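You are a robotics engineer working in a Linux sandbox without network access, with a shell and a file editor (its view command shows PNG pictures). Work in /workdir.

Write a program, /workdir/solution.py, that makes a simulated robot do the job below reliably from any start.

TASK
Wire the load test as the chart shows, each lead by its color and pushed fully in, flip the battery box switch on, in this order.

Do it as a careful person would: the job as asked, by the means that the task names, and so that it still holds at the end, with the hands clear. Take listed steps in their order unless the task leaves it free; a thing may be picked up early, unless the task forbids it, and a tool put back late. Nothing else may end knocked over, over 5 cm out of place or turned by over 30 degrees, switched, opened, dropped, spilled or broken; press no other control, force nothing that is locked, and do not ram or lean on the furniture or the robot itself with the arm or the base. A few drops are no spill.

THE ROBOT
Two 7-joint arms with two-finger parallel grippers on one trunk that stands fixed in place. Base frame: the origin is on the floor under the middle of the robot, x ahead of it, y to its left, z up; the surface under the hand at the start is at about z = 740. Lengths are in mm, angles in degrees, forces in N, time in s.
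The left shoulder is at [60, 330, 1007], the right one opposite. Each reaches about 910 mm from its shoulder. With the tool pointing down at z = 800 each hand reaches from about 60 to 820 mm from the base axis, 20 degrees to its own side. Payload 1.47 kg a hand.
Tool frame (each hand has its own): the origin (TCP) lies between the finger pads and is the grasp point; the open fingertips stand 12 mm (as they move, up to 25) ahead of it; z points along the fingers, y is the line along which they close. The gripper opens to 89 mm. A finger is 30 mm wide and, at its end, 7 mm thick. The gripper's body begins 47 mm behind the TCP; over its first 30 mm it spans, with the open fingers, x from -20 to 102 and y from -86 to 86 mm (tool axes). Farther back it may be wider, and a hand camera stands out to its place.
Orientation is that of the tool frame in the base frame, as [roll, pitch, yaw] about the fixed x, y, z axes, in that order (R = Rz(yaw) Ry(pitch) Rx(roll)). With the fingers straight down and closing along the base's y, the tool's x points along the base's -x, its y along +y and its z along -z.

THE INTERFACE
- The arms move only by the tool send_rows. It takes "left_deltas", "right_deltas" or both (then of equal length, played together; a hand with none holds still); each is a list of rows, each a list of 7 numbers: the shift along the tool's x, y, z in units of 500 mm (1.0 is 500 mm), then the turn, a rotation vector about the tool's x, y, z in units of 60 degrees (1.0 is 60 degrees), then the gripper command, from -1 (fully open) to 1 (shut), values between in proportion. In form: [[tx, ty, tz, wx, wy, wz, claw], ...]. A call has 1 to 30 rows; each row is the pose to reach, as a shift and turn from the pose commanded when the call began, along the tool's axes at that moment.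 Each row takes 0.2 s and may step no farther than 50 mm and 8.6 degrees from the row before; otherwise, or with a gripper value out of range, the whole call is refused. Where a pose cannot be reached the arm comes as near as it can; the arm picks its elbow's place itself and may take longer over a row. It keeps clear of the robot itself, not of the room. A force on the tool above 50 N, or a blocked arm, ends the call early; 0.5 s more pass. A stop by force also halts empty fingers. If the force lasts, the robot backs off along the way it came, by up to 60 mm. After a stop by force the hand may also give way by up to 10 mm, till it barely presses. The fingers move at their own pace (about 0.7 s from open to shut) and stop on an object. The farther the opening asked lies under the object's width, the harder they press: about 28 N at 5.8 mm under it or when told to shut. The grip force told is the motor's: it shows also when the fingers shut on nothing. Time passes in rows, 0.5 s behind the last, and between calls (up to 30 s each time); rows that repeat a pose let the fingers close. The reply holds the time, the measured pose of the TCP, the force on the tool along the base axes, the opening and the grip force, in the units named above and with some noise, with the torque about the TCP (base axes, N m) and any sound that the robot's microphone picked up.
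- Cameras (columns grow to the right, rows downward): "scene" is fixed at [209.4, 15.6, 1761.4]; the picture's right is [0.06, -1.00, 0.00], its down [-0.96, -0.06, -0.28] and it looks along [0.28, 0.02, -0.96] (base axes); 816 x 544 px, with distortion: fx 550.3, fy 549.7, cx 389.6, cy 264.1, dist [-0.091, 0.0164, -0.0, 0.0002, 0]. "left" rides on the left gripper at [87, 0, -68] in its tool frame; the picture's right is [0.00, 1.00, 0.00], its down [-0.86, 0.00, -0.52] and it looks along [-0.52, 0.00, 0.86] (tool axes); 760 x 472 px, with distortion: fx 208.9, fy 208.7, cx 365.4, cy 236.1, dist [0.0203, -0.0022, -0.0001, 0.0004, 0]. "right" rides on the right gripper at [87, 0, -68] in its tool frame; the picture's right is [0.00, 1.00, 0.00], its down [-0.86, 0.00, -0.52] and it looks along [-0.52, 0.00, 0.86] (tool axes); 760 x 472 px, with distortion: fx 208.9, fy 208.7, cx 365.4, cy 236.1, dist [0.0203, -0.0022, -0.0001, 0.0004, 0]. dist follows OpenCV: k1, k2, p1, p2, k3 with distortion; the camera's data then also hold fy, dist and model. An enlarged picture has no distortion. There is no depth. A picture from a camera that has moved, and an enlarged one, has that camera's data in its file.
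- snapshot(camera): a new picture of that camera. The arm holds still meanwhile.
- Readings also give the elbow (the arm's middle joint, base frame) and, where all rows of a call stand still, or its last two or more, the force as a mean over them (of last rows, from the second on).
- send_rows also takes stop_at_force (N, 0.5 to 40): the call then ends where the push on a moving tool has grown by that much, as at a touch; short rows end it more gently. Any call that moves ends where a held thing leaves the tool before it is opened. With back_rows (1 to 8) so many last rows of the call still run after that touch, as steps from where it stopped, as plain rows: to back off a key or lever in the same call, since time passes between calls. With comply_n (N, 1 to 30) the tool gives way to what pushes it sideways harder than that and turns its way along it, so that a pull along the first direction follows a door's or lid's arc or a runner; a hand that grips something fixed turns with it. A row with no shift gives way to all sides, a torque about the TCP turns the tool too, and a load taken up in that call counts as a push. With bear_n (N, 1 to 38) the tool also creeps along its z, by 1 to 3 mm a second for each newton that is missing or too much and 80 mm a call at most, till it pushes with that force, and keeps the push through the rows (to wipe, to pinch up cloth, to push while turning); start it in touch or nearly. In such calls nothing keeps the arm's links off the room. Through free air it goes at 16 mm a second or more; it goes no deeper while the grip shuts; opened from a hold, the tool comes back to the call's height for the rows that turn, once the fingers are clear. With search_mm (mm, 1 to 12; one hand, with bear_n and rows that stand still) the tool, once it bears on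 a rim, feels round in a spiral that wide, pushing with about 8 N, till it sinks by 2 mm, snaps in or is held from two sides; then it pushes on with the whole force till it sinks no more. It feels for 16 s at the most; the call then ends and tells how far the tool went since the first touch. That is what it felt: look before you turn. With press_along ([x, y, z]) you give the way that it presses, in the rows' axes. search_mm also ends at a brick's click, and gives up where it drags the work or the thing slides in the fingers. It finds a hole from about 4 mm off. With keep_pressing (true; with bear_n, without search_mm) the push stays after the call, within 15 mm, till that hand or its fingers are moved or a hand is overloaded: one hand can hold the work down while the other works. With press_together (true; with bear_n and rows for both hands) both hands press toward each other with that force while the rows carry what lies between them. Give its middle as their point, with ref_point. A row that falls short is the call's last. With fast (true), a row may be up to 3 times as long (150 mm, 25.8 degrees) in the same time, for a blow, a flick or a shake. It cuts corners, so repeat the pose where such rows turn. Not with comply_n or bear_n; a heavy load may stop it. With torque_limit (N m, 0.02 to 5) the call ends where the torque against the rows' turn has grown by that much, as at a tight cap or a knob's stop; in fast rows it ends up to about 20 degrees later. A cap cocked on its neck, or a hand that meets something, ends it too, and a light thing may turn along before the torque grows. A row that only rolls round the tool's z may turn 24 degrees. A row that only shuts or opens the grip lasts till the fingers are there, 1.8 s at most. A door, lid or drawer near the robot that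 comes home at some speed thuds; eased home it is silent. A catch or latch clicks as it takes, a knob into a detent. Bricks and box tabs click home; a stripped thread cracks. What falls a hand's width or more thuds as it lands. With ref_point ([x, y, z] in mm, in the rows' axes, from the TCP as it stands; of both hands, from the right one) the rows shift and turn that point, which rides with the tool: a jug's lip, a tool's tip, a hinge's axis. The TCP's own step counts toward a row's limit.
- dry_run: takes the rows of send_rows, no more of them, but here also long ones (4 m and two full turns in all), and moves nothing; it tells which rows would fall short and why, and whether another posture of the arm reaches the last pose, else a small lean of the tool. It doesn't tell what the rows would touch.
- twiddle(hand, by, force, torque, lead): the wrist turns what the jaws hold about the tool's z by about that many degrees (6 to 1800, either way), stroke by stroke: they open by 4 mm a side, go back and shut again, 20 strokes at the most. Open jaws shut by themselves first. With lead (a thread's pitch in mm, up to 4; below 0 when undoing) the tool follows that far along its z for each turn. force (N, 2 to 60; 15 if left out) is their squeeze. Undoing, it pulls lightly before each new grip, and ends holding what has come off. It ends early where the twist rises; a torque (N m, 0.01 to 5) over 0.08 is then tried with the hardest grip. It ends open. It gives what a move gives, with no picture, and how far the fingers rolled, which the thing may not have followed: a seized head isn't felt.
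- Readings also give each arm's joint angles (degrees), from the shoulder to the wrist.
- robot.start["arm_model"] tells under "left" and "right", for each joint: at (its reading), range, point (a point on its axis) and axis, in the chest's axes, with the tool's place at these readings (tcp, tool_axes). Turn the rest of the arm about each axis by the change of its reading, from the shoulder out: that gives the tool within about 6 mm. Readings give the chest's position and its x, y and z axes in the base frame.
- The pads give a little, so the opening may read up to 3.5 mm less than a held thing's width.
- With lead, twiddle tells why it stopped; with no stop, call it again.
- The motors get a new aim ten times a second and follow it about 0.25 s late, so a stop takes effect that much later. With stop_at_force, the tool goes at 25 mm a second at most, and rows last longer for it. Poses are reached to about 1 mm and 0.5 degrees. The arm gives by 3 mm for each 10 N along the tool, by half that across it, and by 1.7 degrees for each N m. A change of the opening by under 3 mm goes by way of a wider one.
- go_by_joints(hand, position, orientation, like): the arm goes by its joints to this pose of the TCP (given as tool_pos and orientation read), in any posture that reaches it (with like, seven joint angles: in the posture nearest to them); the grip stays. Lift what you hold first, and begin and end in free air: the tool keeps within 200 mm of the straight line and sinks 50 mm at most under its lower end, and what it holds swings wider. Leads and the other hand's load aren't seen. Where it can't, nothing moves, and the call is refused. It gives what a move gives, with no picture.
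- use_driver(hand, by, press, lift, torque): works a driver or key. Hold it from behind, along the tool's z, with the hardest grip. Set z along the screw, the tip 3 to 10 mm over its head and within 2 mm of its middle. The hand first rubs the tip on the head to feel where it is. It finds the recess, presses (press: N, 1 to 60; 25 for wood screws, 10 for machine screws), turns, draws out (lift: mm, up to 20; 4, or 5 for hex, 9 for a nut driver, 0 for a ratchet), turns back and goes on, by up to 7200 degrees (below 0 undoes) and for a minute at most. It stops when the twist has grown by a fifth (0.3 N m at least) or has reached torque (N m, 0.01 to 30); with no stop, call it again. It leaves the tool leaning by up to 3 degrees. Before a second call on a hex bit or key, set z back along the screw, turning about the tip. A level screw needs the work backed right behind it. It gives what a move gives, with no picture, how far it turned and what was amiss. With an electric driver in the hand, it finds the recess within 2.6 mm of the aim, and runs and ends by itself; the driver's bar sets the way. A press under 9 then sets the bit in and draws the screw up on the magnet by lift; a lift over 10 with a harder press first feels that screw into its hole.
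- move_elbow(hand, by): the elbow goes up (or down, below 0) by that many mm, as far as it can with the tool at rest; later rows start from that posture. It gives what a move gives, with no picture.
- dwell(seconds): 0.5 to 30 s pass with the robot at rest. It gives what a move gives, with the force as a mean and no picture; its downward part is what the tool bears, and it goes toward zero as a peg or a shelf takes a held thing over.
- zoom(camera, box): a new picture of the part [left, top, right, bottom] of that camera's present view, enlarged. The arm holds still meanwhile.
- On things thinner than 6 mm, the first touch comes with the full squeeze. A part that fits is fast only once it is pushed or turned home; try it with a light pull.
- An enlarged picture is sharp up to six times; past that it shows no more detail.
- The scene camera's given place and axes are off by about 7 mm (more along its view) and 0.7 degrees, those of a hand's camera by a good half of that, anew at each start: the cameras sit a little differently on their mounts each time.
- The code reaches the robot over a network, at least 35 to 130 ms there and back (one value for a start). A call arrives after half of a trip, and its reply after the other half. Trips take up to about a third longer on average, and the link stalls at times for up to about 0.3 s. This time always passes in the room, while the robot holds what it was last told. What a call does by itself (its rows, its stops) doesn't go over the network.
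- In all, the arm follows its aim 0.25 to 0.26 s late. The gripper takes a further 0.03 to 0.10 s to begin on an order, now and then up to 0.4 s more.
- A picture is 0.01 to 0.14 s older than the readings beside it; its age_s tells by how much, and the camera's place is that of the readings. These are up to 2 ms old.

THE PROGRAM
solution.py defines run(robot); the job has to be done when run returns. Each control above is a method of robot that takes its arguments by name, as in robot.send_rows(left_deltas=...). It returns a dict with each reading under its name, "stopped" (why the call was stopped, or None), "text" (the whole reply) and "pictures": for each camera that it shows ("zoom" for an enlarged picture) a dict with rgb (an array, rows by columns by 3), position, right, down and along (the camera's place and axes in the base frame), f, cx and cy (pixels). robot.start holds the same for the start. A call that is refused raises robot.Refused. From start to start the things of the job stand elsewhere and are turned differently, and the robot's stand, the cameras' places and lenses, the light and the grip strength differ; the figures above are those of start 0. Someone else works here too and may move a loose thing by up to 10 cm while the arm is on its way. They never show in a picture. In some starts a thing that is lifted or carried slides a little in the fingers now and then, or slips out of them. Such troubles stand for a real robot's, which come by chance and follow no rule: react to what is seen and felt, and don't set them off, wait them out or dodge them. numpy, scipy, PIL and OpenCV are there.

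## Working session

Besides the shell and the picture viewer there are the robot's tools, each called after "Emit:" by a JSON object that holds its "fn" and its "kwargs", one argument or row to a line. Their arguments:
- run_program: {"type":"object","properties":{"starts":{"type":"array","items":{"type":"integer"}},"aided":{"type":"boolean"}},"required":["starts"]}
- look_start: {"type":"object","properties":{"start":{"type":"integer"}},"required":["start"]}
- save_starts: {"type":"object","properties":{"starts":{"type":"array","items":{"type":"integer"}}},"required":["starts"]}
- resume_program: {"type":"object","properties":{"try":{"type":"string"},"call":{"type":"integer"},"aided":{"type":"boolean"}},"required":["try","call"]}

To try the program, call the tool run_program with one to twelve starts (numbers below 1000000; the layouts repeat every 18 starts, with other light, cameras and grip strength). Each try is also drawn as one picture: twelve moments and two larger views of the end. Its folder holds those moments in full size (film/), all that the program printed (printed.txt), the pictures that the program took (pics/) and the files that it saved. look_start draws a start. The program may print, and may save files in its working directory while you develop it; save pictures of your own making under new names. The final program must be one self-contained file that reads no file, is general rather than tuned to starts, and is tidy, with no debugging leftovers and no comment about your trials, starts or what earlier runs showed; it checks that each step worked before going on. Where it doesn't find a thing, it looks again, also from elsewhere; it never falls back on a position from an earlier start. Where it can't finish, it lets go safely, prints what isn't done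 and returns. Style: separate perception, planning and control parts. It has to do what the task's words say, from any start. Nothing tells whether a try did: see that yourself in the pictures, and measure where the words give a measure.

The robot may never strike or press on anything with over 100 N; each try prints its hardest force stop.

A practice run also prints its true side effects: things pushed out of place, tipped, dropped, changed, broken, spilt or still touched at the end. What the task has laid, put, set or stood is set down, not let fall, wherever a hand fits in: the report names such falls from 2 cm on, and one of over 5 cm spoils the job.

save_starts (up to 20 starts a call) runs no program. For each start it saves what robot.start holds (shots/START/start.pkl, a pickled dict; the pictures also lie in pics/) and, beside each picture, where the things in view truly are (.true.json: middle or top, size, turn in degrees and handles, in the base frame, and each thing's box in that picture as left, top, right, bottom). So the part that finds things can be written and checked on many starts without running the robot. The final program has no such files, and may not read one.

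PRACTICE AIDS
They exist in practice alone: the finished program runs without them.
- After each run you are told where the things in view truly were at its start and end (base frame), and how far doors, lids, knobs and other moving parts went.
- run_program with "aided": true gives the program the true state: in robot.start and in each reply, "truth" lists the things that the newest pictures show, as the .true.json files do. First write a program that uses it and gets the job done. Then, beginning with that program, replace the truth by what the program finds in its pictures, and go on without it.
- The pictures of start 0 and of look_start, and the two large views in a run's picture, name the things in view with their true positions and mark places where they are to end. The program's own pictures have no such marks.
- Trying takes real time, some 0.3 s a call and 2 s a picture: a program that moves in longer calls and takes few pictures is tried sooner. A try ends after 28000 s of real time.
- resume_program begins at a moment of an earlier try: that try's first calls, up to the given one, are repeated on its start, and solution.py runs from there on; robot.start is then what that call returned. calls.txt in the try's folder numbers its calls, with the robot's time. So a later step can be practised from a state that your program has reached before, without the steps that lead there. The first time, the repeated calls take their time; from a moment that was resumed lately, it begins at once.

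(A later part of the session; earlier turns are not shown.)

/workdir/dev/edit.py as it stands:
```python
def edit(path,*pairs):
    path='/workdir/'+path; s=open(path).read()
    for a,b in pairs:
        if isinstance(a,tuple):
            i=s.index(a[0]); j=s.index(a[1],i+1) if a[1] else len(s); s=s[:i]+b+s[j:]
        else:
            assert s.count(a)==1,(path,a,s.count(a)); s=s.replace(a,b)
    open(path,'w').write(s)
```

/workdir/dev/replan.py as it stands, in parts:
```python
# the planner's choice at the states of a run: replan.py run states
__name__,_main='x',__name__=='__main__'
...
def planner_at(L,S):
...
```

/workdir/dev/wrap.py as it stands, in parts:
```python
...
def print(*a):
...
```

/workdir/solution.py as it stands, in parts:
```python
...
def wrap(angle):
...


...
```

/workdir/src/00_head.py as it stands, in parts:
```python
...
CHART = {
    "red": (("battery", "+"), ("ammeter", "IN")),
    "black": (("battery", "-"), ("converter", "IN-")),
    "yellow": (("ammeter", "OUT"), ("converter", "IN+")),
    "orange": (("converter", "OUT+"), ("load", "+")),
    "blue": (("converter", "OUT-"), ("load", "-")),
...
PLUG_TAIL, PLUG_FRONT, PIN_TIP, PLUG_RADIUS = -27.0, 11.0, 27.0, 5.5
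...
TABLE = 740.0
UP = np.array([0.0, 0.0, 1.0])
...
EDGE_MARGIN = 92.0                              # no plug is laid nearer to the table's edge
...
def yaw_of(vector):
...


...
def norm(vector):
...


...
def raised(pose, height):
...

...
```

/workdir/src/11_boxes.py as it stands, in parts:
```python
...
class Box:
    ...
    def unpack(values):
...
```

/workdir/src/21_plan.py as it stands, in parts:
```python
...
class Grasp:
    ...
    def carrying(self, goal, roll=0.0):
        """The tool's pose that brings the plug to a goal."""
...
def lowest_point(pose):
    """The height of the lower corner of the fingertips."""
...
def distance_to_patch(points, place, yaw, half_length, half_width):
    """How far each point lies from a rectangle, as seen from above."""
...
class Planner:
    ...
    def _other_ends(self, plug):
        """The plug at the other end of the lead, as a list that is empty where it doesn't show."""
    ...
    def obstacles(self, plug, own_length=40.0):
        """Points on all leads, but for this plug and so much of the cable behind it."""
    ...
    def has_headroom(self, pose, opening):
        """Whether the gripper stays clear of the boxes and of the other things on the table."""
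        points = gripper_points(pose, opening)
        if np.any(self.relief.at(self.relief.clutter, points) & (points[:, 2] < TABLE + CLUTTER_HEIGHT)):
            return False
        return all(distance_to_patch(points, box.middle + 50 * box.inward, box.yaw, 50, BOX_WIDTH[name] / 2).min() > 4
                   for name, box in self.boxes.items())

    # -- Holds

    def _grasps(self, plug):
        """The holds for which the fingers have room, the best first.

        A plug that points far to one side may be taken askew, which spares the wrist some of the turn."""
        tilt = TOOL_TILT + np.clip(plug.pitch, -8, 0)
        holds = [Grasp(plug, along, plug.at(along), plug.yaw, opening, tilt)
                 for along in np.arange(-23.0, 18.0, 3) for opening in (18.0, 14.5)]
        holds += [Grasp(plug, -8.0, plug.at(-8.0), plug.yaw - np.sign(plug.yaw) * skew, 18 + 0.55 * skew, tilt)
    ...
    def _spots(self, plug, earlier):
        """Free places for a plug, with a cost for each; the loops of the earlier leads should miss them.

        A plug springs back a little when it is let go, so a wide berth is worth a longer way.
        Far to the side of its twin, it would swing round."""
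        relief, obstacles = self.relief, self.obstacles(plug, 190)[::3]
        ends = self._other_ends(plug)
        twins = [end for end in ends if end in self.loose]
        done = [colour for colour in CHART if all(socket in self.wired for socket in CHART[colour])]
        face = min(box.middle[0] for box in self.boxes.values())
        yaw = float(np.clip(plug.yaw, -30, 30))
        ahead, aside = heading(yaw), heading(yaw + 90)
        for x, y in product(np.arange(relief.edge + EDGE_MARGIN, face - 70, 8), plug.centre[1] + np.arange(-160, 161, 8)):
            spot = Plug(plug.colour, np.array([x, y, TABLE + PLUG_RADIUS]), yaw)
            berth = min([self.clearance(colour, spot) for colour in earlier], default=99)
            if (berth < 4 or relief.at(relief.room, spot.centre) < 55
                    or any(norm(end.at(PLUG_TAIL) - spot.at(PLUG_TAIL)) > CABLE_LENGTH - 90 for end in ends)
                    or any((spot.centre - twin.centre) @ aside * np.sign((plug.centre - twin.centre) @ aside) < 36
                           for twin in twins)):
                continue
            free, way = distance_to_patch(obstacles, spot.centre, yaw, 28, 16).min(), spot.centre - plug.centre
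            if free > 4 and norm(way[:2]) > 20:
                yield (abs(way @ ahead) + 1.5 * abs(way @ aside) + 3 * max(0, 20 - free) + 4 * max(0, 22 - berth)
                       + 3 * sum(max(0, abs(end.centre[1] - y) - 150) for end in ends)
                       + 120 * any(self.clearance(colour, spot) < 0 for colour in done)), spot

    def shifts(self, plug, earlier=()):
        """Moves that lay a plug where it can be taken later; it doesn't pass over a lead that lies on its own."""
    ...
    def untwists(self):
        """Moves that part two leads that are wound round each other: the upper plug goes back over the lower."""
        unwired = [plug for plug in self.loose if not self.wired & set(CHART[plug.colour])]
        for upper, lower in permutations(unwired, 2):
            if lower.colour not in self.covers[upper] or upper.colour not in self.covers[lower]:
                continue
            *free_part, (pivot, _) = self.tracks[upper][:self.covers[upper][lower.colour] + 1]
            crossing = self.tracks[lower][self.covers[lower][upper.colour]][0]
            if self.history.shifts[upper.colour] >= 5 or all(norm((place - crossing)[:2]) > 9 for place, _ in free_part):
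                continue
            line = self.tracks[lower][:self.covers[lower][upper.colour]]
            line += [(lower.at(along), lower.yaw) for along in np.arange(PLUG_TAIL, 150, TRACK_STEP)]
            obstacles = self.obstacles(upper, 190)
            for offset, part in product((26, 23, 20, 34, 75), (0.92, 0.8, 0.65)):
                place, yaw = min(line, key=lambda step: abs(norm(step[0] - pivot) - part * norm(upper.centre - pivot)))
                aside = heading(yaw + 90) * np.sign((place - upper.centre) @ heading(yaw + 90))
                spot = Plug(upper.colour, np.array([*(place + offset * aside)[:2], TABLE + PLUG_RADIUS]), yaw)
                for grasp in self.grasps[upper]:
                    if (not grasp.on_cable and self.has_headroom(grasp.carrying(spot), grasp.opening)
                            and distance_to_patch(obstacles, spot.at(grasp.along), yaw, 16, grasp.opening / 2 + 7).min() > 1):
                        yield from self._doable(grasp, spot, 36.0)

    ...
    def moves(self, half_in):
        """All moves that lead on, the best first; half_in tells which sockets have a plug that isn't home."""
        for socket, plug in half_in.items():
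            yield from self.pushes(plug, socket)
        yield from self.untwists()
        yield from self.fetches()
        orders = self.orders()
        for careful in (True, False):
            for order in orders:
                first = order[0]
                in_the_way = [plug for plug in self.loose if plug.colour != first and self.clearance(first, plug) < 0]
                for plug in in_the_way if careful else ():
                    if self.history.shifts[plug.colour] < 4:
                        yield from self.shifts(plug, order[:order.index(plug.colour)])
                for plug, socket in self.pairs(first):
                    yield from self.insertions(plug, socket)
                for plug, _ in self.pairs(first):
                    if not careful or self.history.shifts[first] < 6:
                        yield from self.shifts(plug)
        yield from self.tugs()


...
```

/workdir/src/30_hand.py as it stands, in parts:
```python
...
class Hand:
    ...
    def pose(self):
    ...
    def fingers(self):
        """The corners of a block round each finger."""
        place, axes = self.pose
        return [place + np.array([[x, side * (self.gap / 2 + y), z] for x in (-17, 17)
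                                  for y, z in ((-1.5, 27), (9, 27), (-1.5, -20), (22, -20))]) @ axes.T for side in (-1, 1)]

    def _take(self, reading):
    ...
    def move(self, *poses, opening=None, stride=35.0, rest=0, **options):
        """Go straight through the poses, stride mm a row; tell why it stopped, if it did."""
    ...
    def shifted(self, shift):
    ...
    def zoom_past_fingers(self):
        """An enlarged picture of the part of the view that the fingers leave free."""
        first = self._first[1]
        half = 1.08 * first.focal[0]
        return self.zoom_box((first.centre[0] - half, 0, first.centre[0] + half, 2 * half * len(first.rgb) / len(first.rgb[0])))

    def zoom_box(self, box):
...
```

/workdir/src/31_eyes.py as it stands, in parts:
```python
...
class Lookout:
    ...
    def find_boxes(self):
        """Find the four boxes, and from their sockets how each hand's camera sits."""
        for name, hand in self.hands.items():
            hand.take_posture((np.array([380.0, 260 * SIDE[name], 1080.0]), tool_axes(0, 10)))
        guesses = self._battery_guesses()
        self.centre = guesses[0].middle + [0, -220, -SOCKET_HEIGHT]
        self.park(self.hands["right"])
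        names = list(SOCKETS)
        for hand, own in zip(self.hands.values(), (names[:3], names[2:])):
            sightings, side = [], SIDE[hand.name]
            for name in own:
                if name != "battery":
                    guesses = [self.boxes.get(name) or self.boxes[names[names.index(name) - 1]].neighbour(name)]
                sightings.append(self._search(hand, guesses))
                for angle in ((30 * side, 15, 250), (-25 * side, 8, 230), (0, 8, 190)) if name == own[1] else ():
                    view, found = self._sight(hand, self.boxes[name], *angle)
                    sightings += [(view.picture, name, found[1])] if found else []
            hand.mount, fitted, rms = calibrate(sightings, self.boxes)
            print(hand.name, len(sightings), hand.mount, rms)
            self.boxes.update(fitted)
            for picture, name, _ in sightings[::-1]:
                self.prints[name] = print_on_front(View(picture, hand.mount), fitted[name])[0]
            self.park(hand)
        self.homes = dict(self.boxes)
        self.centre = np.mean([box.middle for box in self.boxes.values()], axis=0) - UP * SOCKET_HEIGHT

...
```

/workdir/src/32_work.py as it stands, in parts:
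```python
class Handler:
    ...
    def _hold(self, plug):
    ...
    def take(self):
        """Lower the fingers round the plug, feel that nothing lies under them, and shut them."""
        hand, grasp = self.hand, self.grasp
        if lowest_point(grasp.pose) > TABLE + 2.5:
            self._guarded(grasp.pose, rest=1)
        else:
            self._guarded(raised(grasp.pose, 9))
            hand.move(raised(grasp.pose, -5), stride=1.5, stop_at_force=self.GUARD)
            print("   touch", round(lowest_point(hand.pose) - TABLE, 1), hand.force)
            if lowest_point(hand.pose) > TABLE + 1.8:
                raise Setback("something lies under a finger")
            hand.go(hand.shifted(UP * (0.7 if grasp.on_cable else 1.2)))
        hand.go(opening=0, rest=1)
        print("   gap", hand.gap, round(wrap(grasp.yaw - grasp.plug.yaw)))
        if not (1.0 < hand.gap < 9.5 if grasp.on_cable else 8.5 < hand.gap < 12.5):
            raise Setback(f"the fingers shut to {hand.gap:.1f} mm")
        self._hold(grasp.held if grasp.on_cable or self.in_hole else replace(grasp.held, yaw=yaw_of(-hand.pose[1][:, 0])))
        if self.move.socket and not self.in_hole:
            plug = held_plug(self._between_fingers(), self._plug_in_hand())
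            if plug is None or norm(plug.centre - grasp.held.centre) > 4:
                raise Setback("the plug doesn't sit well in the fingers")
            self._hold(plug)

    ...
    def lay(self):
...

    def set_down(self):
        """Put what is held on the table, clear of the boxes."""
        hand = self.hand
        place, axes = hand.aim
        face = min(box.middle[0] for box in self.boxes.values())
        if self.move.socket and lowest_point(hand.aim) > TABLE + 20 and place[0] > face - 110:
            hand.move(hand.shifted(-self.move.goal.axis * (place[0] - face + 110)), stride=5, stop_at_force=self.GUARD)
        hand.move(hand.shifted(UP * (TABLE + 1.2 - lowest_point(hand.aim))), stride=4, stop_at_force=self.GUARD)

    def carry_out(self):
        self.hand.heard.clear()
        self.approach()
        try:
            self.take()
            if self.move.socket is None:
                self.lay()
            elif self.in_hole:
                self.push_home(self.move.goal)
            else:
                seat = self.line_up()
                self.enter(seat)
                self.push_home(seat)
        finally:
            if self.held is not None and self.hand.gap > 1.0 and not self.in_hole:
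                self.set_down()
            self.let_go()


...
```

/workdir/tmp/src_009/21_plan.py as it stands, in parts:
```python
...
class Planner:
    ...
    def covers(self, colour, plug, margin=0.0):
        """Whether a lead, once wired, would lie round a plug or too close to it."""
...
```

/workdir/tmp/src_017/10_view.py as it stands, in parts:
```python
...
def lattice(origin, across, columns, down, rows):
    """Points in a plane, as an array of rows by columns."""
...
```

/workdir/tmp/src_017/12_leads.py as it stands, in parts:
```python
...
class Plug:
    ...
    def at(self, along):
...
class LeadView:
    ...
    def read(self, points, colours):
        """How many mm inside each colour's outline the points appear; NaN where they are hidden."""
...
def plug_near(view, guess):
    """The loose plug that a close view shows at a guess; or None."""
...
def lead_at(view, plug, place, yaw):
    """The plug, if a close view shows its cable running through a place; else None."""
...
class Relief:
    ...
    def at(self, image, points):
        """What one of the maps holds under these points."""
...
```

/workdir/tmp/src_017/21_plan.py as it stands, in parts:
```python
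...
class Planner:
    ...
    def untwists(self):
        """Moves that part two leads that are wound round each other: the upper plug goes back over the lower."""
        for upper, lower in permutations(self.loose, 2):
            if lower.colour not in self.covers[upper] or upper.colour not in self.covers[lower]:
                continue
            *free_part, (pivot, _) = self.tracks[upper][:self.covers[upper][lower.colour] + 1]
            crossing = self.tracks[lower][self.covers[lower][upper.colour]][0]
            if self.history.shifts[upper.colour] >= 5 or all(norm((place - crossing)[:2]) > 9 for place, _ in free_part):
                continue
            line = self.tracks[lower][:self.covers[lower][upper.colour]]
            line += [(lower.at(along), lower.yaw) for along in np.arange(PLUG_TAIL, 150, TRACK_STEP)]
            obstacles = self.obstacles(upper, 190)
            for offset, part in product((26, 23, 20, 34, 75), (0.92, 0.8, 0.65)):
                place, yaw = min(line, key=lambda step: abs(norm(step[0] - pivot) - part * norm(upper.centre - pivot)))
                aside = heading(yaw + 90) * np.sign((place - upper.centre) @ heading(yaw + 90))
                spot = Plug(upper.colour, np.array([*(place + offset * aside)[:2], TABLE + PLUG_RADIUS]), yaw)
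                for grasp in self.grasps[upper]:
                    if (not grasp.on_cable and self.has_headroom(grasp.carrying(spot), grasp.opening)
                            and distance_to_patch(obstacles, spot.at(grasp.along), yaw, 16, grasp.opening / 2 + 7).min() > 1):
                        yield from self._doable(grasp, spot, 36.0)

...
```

```bash
cd /workdir && cat > tmp/e.py <<'E'
exec(open('dev/edit.py').read())
edit('src/21_plan.py',
('''        unwired = [plug for plug in self.loose if not self.wired & set(CHART[plug.colour])]
        for upper, lower in permutations(unwired, 2):
''','''        for upper, lower in permutations(self.loose, 2):
'''),
('''        yield from self.untwists()
''','''        if not self.wired:
            yield from self.untwists()
'''),
('''                for grasp in self.grasps[upper]:
                    if (not grasp.on_cable and self.has_headroom(grasp.carrying(spot), grasp.opening)
                            and distance_to_patch(obstacles, spot.at(grasp.along), yaw, 16, grasp.opening / 2 + 7).min() > 1):
''','''                for grasp in self.grasps[upper] if self.is_safe(spot) else ():
                    free = distance_to_patch(obstacles, spot.at(grasp.along), yaw, 16, grasp.opening / 2 + 7).min()
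                    if free > 1 and not grasp.on_cable and self.has_headroom(grasp.carrying(spot), grasp.opening):
'''),
('''    # -- Holds
''','''    def is_safe(self, spot):
        """Whether a plug that is laid there is well away from the table's edge and from other things."""
        return spot.centre[0] >= self.relief.edge + EDGE_MARGIN and self.relief.at(self.relief.room, spot.centre) >= 55

    # -- Holds
'''),
('if (berth < 4 or relief.at(relief.room, spot.centre) < 55','if (berth < 4 or not self.is_safe(spot)'),
('''        relief, obstacles = self.relief, self.obstacles(plug, 190)[::3]
        ends = self._other_ends(plug)
''','''        obstacles, ends = self.obstacles(plug, 190)[::3], self._other_ends(plug)
'''),
('''        for x, y in product(np.arange(relief.edge + EDGE_MARGIN, face - 70, 8), plug.centre[1] + np.arange(-160, 161, 8)):
''','''        for x, y in product(np.arange(self.relief.edge + EDGE_MARGIN, face - 70, 8),
                            plug.centre[1] + np.arange(-160, 161, 8)):
'''))
edit('src/32_work.py',
('raised(grasp.pose, -5), stride=1.5','raised(grasp.pose, -5), stride=1'),
(('    def set_down(self):','    def carry_out(self):'),'''    def _lower(self):
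        hand = self.hand
        hand.move(hand.shifted(UP * (TABLE + 1.2 - lowest_point(hand.aim))), stride=3, stop_at_force=self.GUARD)

    def set_down(self):
        """Put what is held on the table, clear of the boxes; where the arm can't, put it back where it lay."""
        hand, taken = self.hand, self.grasp.pose
        excess = hand.aim[0][0] + 110 - min(box.middle[0] for box in self.boxes.values())
        if self.move.socket and lowest_point(hand.aim) > TABLE + 20 and excess > 0:
            hand.move(hand.shifted(-self.move.goal.axis * excess), stride=5, stop_at_force=self.GUARD)
        self._lower()
        if hand.fell_short:
            hand.move(raised(taken, hand.aim[0][2] - taken[0][2]), stride=20, stop_at_force=self.GUARD)
            self._lower()

'''))
E
python tmp/e.py; for r in 020_start128 019_start113 019_start118; do python dev/replan.py $r 0 | cut -d')' -f4- | cut -c1-200; done; cat src/*.py > tmp/all.py; awk 'length>120 && !/print\(/ {print NR": "$0}' tmp/all.py; grep -n "print(\|\.q\b\|note(\|rms" tmp/all.py | cut -c1-110
```

```text
] ('right', 'blue', None, [559.0, -92.0], -8.0, 18.0, [-22.0, 88.0, 0.0], 36.0, 0.0) 9.3+0.0
] ('left', 'black', None, [428.0, 233.0], -8.0, 18.0, [-30.0, 53.0, 0.0], 36.0, 0.0) 5.4+0.0
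] ('left', 'black', None, [499.0, 210.0], -8.0, 18.0, [-0.0, -90.0, 0.0], 36.0, 0.0) 9.5+0.0
334:     points = lattice(box.middle, box.leftward, np.arange(-half, half, 0.5), UP, np.arange(-32 - margin, 26 + margin, 0.5))
605:                     norm(guess.centre - other.centre) > 5 or abs(wrap(guess.yaw - other.yaw)) > 25 for other in guesses):
812:     return points[distance_to_patch(points, (start + end) / 2, yaw_of(end - start), norm((end - start)[:2]) / 2, half_width) < 0]
851:             bow = weights @ [left.at(PLUG_TAIL), left.at(PLUG_TAIL - bulge), right.at(PLUG_TAIL - bulge), right.at(PLUG_TAIL)]
938:         seats = {socket: seated_plug(self.boxes, colour, socket) for socket in CHART[colour] if socket not in self.wired}
961:             buried = any(colour in order for plug in self.loose if plug.colour == order[0] for colour in self.covers[plug])
1030:                 if stays_low and lift > 15 + grasp.place[2] - plug.centre[2] or not self.has_headroom(end, grasp.opening):
1078:             if self.history.shifts[upper.colour] >= 5 or all(norm((place - crossing)[:2]) > 9 for place, _ in free_part):
1100:             holds = [hold for hold in self._grasps(first) if hold.along < -150 and self.relief.at(self.relief.room, hold.place) > 22]
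1209:                                   for y, z in ((-1.5, 27), (9, 27), (-1.5, -20), (22, -20))]) @ axes.T for side in (-1, 1)]
1288:         return self.zoom_box((first.centre[0] - half, 0, first.centre[0] + half, 2 * half * len(first.rgb) / len(first.rgb[0])))
1471:             plug = lead_at(leads, grasp.plug, grasp.place, grasp.yaw) if grasp.on_cable else plug_near(leads, grasp.plug)
1476:             self.grasp = replace(grasp, plug=plug, place=plug.at(grasp.along), yaw=grasp.yaw + plug.yaw - grasp.plug.yaw)
1494:         self._hold(grasp.held if grasp.on_cable or self.in_hole else replace(grasp.held, yaw=yaw_of(-hand.pose[1][:, 0])))
259:    terms = np.stack([np.cos(angles), np.sin(angles), np.cos(2 * angles), np.sin(2 * angles),
267:            shape = np.linalg.lstsq(terms * weight[:, None], rim * weight, rcond=None)[0]
268:            miss = rim - terms @ shape
319:        terms = [mount / [4, 4, 4, 0.5, 0.5, 0.5]]
323:            terms += [miss.mean(axis=0) / 0.15, (miss - miss.mean(axis=0)).ravel() / 0.04]
324:        return np.concatenate(terms)
486:    def terms(change):
491:        return np.stack([terms(change + step) - terms(change - step) for step in 0.2 * np.eye(6)], axis=1)
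493:    values = first + least_squares(terms, np.zeros(6), rates, loss="cauchy", max_nfev=25).x
614:                plug.q = merit
960:            harms = [[harm[colour, plug] for colour in order[:order.index(plug.colour)]] for plug in self.
962:            return start[order[0]] + 4 * buried + sum(0.7 * max(each, default=0) + 0.3 * sum(each) for eac
1359:            hand.mount, fitted, rms = calibrate(sightings, self.boxes)
1360:            print(hand.name, len(sightings), hand.mount, rms)
1378:            print("   box", name, found.middle, round(found.yaw, 1), round(match, 2))
1462:            print("   posture", self.move.posture.round(), hand.joints)
1472:        print("   close", plug and (plug.centre - grasp.plug.centre, round(wrap(plug.yaw - grasp.plug.yaw
1486:            print("   touch", round(lowest_point(hand.pose) - TABLE, 1), hand.force)
1491:        print("   gap", hand.gap, round(wrap(grasp.yaw - grasp.plug.yaw)))
1519:        print("   line up", None if plug is None else plug.centre - expected.centre, None if hole is None
1538:        print("   a", round(self._short_of(seat), 1), hand.force)
1542:            print("   s", round(self._short_of(seat), 1), hand.force, hand.reading["stopped"])
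1556:        print("   b", round(self._short_of(seat), 1), hand.force, hand.heard, hand.gap)
1561:            print("   b", round(self._short_of(seat), 1), hand.force, hand.heard, hand.gap)
1615:        print("   press", round(height, 1), hand.force, hand.heard)
1644:            print(f"{title}: {trouble}")
1653:                print(f"clearing the hands: {trouble}")
1660:        print("inspect", {k: round(float(v), 1) for k, v in out.items()})
1674:            print("loose", [(p.colour, (p.centre - self.lookout.centre).round().tolist(), round(p.yaw), r
1677:            note(self, planner, move)
1727:            print(f"Not done: the {COLOUR_OF[name, label]} plug is not in {name} {label}.")
1728:        print("Done: all ten plugs are in, and the switch is on." if self.switched_on else "Not done: the
```

```bash
cd /workdir && sed -n '324,328p;602,616p' tmp/all.py; cat > tmp/e.py <<'E'
exec(open('dev/edit.py').read())
edit('src/11_boxes.py',
('''    points = lattice(box.middle, box.leftward, np.arange(-half, half, 0.5), UP, np.arange(-32 - margin, 26 + margin, 0.5))
''','''    points = lattice(box.middle, box.leftward, np.arange(-half, half, 0.5),
                     UP, np.arange(-32 - margin, 26 + margin, 0.5))
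'''))
edit('src/21_plan.py',
('''    return points[distance_to_patch(points, (start + end) / 2, yaw_of(end - start), norm((end - start)[:2]) / 2, half_width) < 0]
''','''    way = end - start
    return points[distance_to_patch(points, start + way / 2, yaw_of(way), norm(way[:2]) / 2, half_width) < 0]
'''),
('''right.at(PLUG_TAIL - bulge), right.at(PLUG_TAIL)]''','''
                             right.at(PLUG_TAIL - bulge), right.at(PLUG_TAIL)]'''),
('left.at(PLUG_TAIL - bulge), \n','left.at(PLUG_TAIL - bulge),\n'),
('''colour, socket) for socket in CHART[colour] if socket not in self.wired}''','''colour, socket)
                 for socket in CHART[colour] if socket not in self.wired}'''),
('''if plug.colour == order[0] for colour in self.covers[plug])''','''if plug.colour == order[0]
                         for colour in self.covers[plug])'''),
('''                if stays_low and lift > 15 + grasp.place[2] - plug.centre[2] or not self.has_headroom(end, grasp.opening):
''','''                too_high = stays_low and lift > 15 + grasp.place[2] - plug.centre[2]
                if too_high or not self.has_headroom(end, grasp.opening):
'''),
('''            if self.history.shifts[upper.colour] >= 5 or all(norm((place - crossing)[:2]) > 9 for place, _ in free_part):
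''','''            on_top = any(norm((place - crossing)[:2]) <= 9 for place, _ in free_part)
            if not on_top or self.history.shifts[upper.colour] >= 5:
'''),
('''in self._grasps(first) if hold.along''','''in self._grasps(first)
                     if hold.along'''))
edit('src/30_hand.py',
('''        return [place + np.array([[x, side * (self.gap / 2 + y), z] for x in (-17, 17)
                                  for y, z in ((-1.5, 27), (9, 27), (-1.5, -20), (22, -20))]) @ axes.T for side in (-1, 1)]
''','''        outline = ((-1.5, 27), (9, 27), (-1.5, -20), (22, -20))
        return [place + np.array([[x, side * (self.gap / 2 + y), z] for x in (-17, 17) for y, z in outline]) @ axes.T
                for side in (-1, 1)]
'''),
('''        half = 1.08 * first.focal[0]
        return self.zoom_box((first.centre[0] - half, 0, first.centre[0] + half, 2 * half * len(first.rgb) / len(first.rgb[0])))
''','''        half, (rows, columns) = 1.08 * first.focal[0], first.rgb.shape[:2]
        return self.zoom_box((first.centre[0] - half, 0, first.centre[0] + half, 2 * half * rows / columns))
'''))
edit('src/32_work.py',
('''            plug = lead_at(leads, grasp.plug, grasp.place, grasp.yaw) if grasp.on_cable else plug_near(leads, grasp.plug)
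''','''            plug = (lead_at(leads, grasp.plug, grasp.place, grasp.yaw) if grasp.on_cable
                    else plug_near(leads, grasp.plug))
'''),
('''            self.grasp = replace(grasp, plug=plug, place=plug.at(grasp.along), yaw=grasp.yaw + plug.yaw - grasp.plug.yaw)
''','''            self.grasp = replace(grasp, plug=plug, place=plug.at(grasp.along),
                                 yaw=grasp.yaw + plug.yaw - grasp.plug.yaw)
'''),
('''        self._hold(grasp.held if grasp.on_cable or self.in_hole else replace(grasp.held, yaw=yaw_of(-hand.pose[1][:, 0])))
''','''        self._hold(grasp.held if grasp.on_cable or self.in_hole
                   else replace(grasp.held, yaw=yaw_of(-hand.pose[1][:, 0])))
'''))
E
python tmp/e.py
```

```text
        return np.concatenate(terms)

    first = np.concatenate([np.zeros(6)] + [[*boxes[name].middle[:2], boxes[name].yaw] for name in names])
    fit = least_squares(misses, first, loss="soft_l1", f_scale=2.0)
    return (*unpack(fit.x), float(np.sqrt(np.mean(fit.fun ** 2))))
            if len(guesses) == 14 or len(sure) == count:
                break
            if apart(guess, seated, 16) and apart(guess, sure, 8) and all(
                    norm(guess.centre - other.centre) > 5 or abs(wrap(guess.yaw - other.yaw)) > 25 for other in guesses):
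                guesses.append(guess)
                plug, borne_out = fit_plug(self.views, guess)
                fits.append((borne_out - 0.02 * (10 - len(self.trace(plug, 40))), plug))
                if fits[-1][0] > 0.8 and apart(plug, seated + sure, 8):
                    sure.append(plug)
        found = []
        for merit, plug in sorted(fits, key=lambda fit: -fit[0]):
            if merit > 0.55 and apart(plug, seated + found, 8):
                plug.q = merit
                if plug.centre[2] < TABLE + 9 and abs(plug.pitch) < 5:
                    plug.centre[2], plug.pitch = TABLE + PLUG_RADIUS, 0.0
```

```bash
cd /workdir && cat > tmp/e.py <<'E'
exec(open('dev/edit.py').read())
edit('src/11_boxes.py',
('''    fit = least_squares(misses, first, loss="soft_l1", f_scale=2.0)
    return (*unpack(fit.x), float(np.sqrt(np.mean(fit.fun ** 2))))
''','''    return unpack(least_squares(misses, first, loss="soft_l1", f_scale=2.0).x)
'''))
edit('src/12_leads.py',
('''> 25 for other in guesses):''','''> 25
                    for other in guesses):'''),
('plug.q = merit','plug.q = merit  #DEV'))
edit('src/31_eyes.py',('hand.mount, fitted, rms =','hand.mount, fitted ='),('hand.mount, rms)','hand.mount)'))
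import re,glob
for f in glob.glob('src/*.py'):
    s=open(f).read()
    s=re.sub(r'(?m)^(\s*(?:print\("   |print\(hand\.name|print\("inspect|print\("loose|note\().*?)(  #DEV)?$',r'\1  #DEV',s); open(f,'w').write(s)
E
python tmp/e.py; cat > dev/build.sh <<'E'
# sh dev/build.sh dev|final
cd /workdir
if [ "$1" = final ]; then cat src/*.py | grep -v '#DEV' > solution.py; else cat src/*.py dev/wrap.py > solution.py; fi
python -c "exec(compile(open('solution.py').read(),'solution.py','exec'))" && wc -l solution.py
E
sh dev/build.sh final; grep -n "print(" solution.py | cut -c1-130; awk 'length>120' solution.py; sed -n '/^def calibrate/,/^def print_on/p' solution.py | head -14; sh dev/build.sh dev; python dev/check.py | head -2; python dev/replan.py 020_start128 0,1 | cut -c1-330
```

```text
1730 solution.py
1643:            print(f"{title}: {trouble}")
1652:                print(f"clearing the hands: {trouble}")
1723:            print(f"Not done: the {COLOUR_OF[name, label]} plug is not in {name} {label}.")
1724:        print("Done: all ten plugs are in, and the switch is on." if self.switched_on else "Not done: the switch is not on.")
        print("Done: all ten plugs are in, and the switch is on." if self.switched_on else "Not done: the switch is not on.")
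def calibrate(sightings, boxes):
    """Fit a hand camera's mount and the boxes to sightings (picture, box name, socket pixels)."""
    names = sorted({name for _, name, _ in sightings})

    def unpack(values):
        return values[:6], {name: Box(name, np.array([x, y, TABLE + SOCKET_HEIGHT]), yaw)
                            for name, (x, y, yaw) in zip(names, values[6:].reshape(-1, 3))}

    def misses(values):
        mount, fitted = unpack(values)
        terms = [mount / [4, 4, 4, 0.5, 0.5, 0.5]]
        for picture, name, pixels in sightings:
            view, sockets = View(picture, mount), fitted[name].sockets
            miss = (view.pixels(sockets) - pixels) / view.focal * norm(sockets - view.place)[:, None]
1793 solution.py
undefined {'trouble', 'note'}
used once ['run']
0 [('red', {'blu': 29}), ('blu', {'red': 25})] [47, 47, 47, 47, 47, 47, 47, 47, 47, 47] [('black', 'yellow', 'red', 'blue', 'orange')] ('right', 'blue', None, [559.0, -92.0], -8.0, 18.0, [-22.0, 88.0, 0.0], 36.0, 0.0) 9.3+0.0
1 [('blu', {'red': 23})] [47, 47, 47, 47, 47, 47, 47, 47, 47, 47] [('black', 'orange', 'blue', 'yellow', 'red')] ('left', 'red', None, [599.0, -11.0], -8.0, 18.0, [-107.0, -40.0, 0.0], 18.0, 0.0) 5.6+0.1
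```

```bash
cd /workdir && cat > tmp/e.py <<'E'
exec(open('dev/edit.py').read())
edit('src/39_run.py',
('''        print("Done: all ten plugs are in, and the switch is on." if self.switched_on else "Not done: the switch is not on.")
''','''        print("Done: all ten plugs are in, and the switch is on." if self.switched_on
              else "Not done: the switch is not on.")
'''))
E
python tmp/e.py; sh dev/build.sh dev; cat runs/*/out.txt | grep "^wiring\|^check\|^switch\|^clear\|^find" | sed 's/[0-9.]\+//g; s/left\|right//g' | cut -c1-110 | sort | uniq -c | sort -rn; python -c "
import random; random.seed(5)
print([random.randrange(100,55000)*18+l for l in (15,15,3,7,6,5,10,4,13,0,11,17)])"
```

```text
1794 solution.py
    106 wiring: it is no longer where it was seen
      9 wiring: no plug was found that can be taken
      7 wiring: the plug didn't snap in
      6 wiring: the  hand was stopped: stopped in row  ( hand): the force on the tool changed by as much as was asked;
      2 wiring: the lead is no longer where it was seen
      1 wiring: the plug doesn't sit well in the fingers
      1 wiring: the fingers shut to  mm
      1 wiring: the  hand was stopped: stopped in row  ( hand): the held thing  the tool; the commanded pose is now th
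      1 wiring: the  hand can't reach that far
      1 wiring: something lies under a finger
      1 checking: not every plug is home
[736611, 303135, 876837, 424735, 939840, 816287, 874612, 770962, 627061, 36000, 551081, 917171]
```

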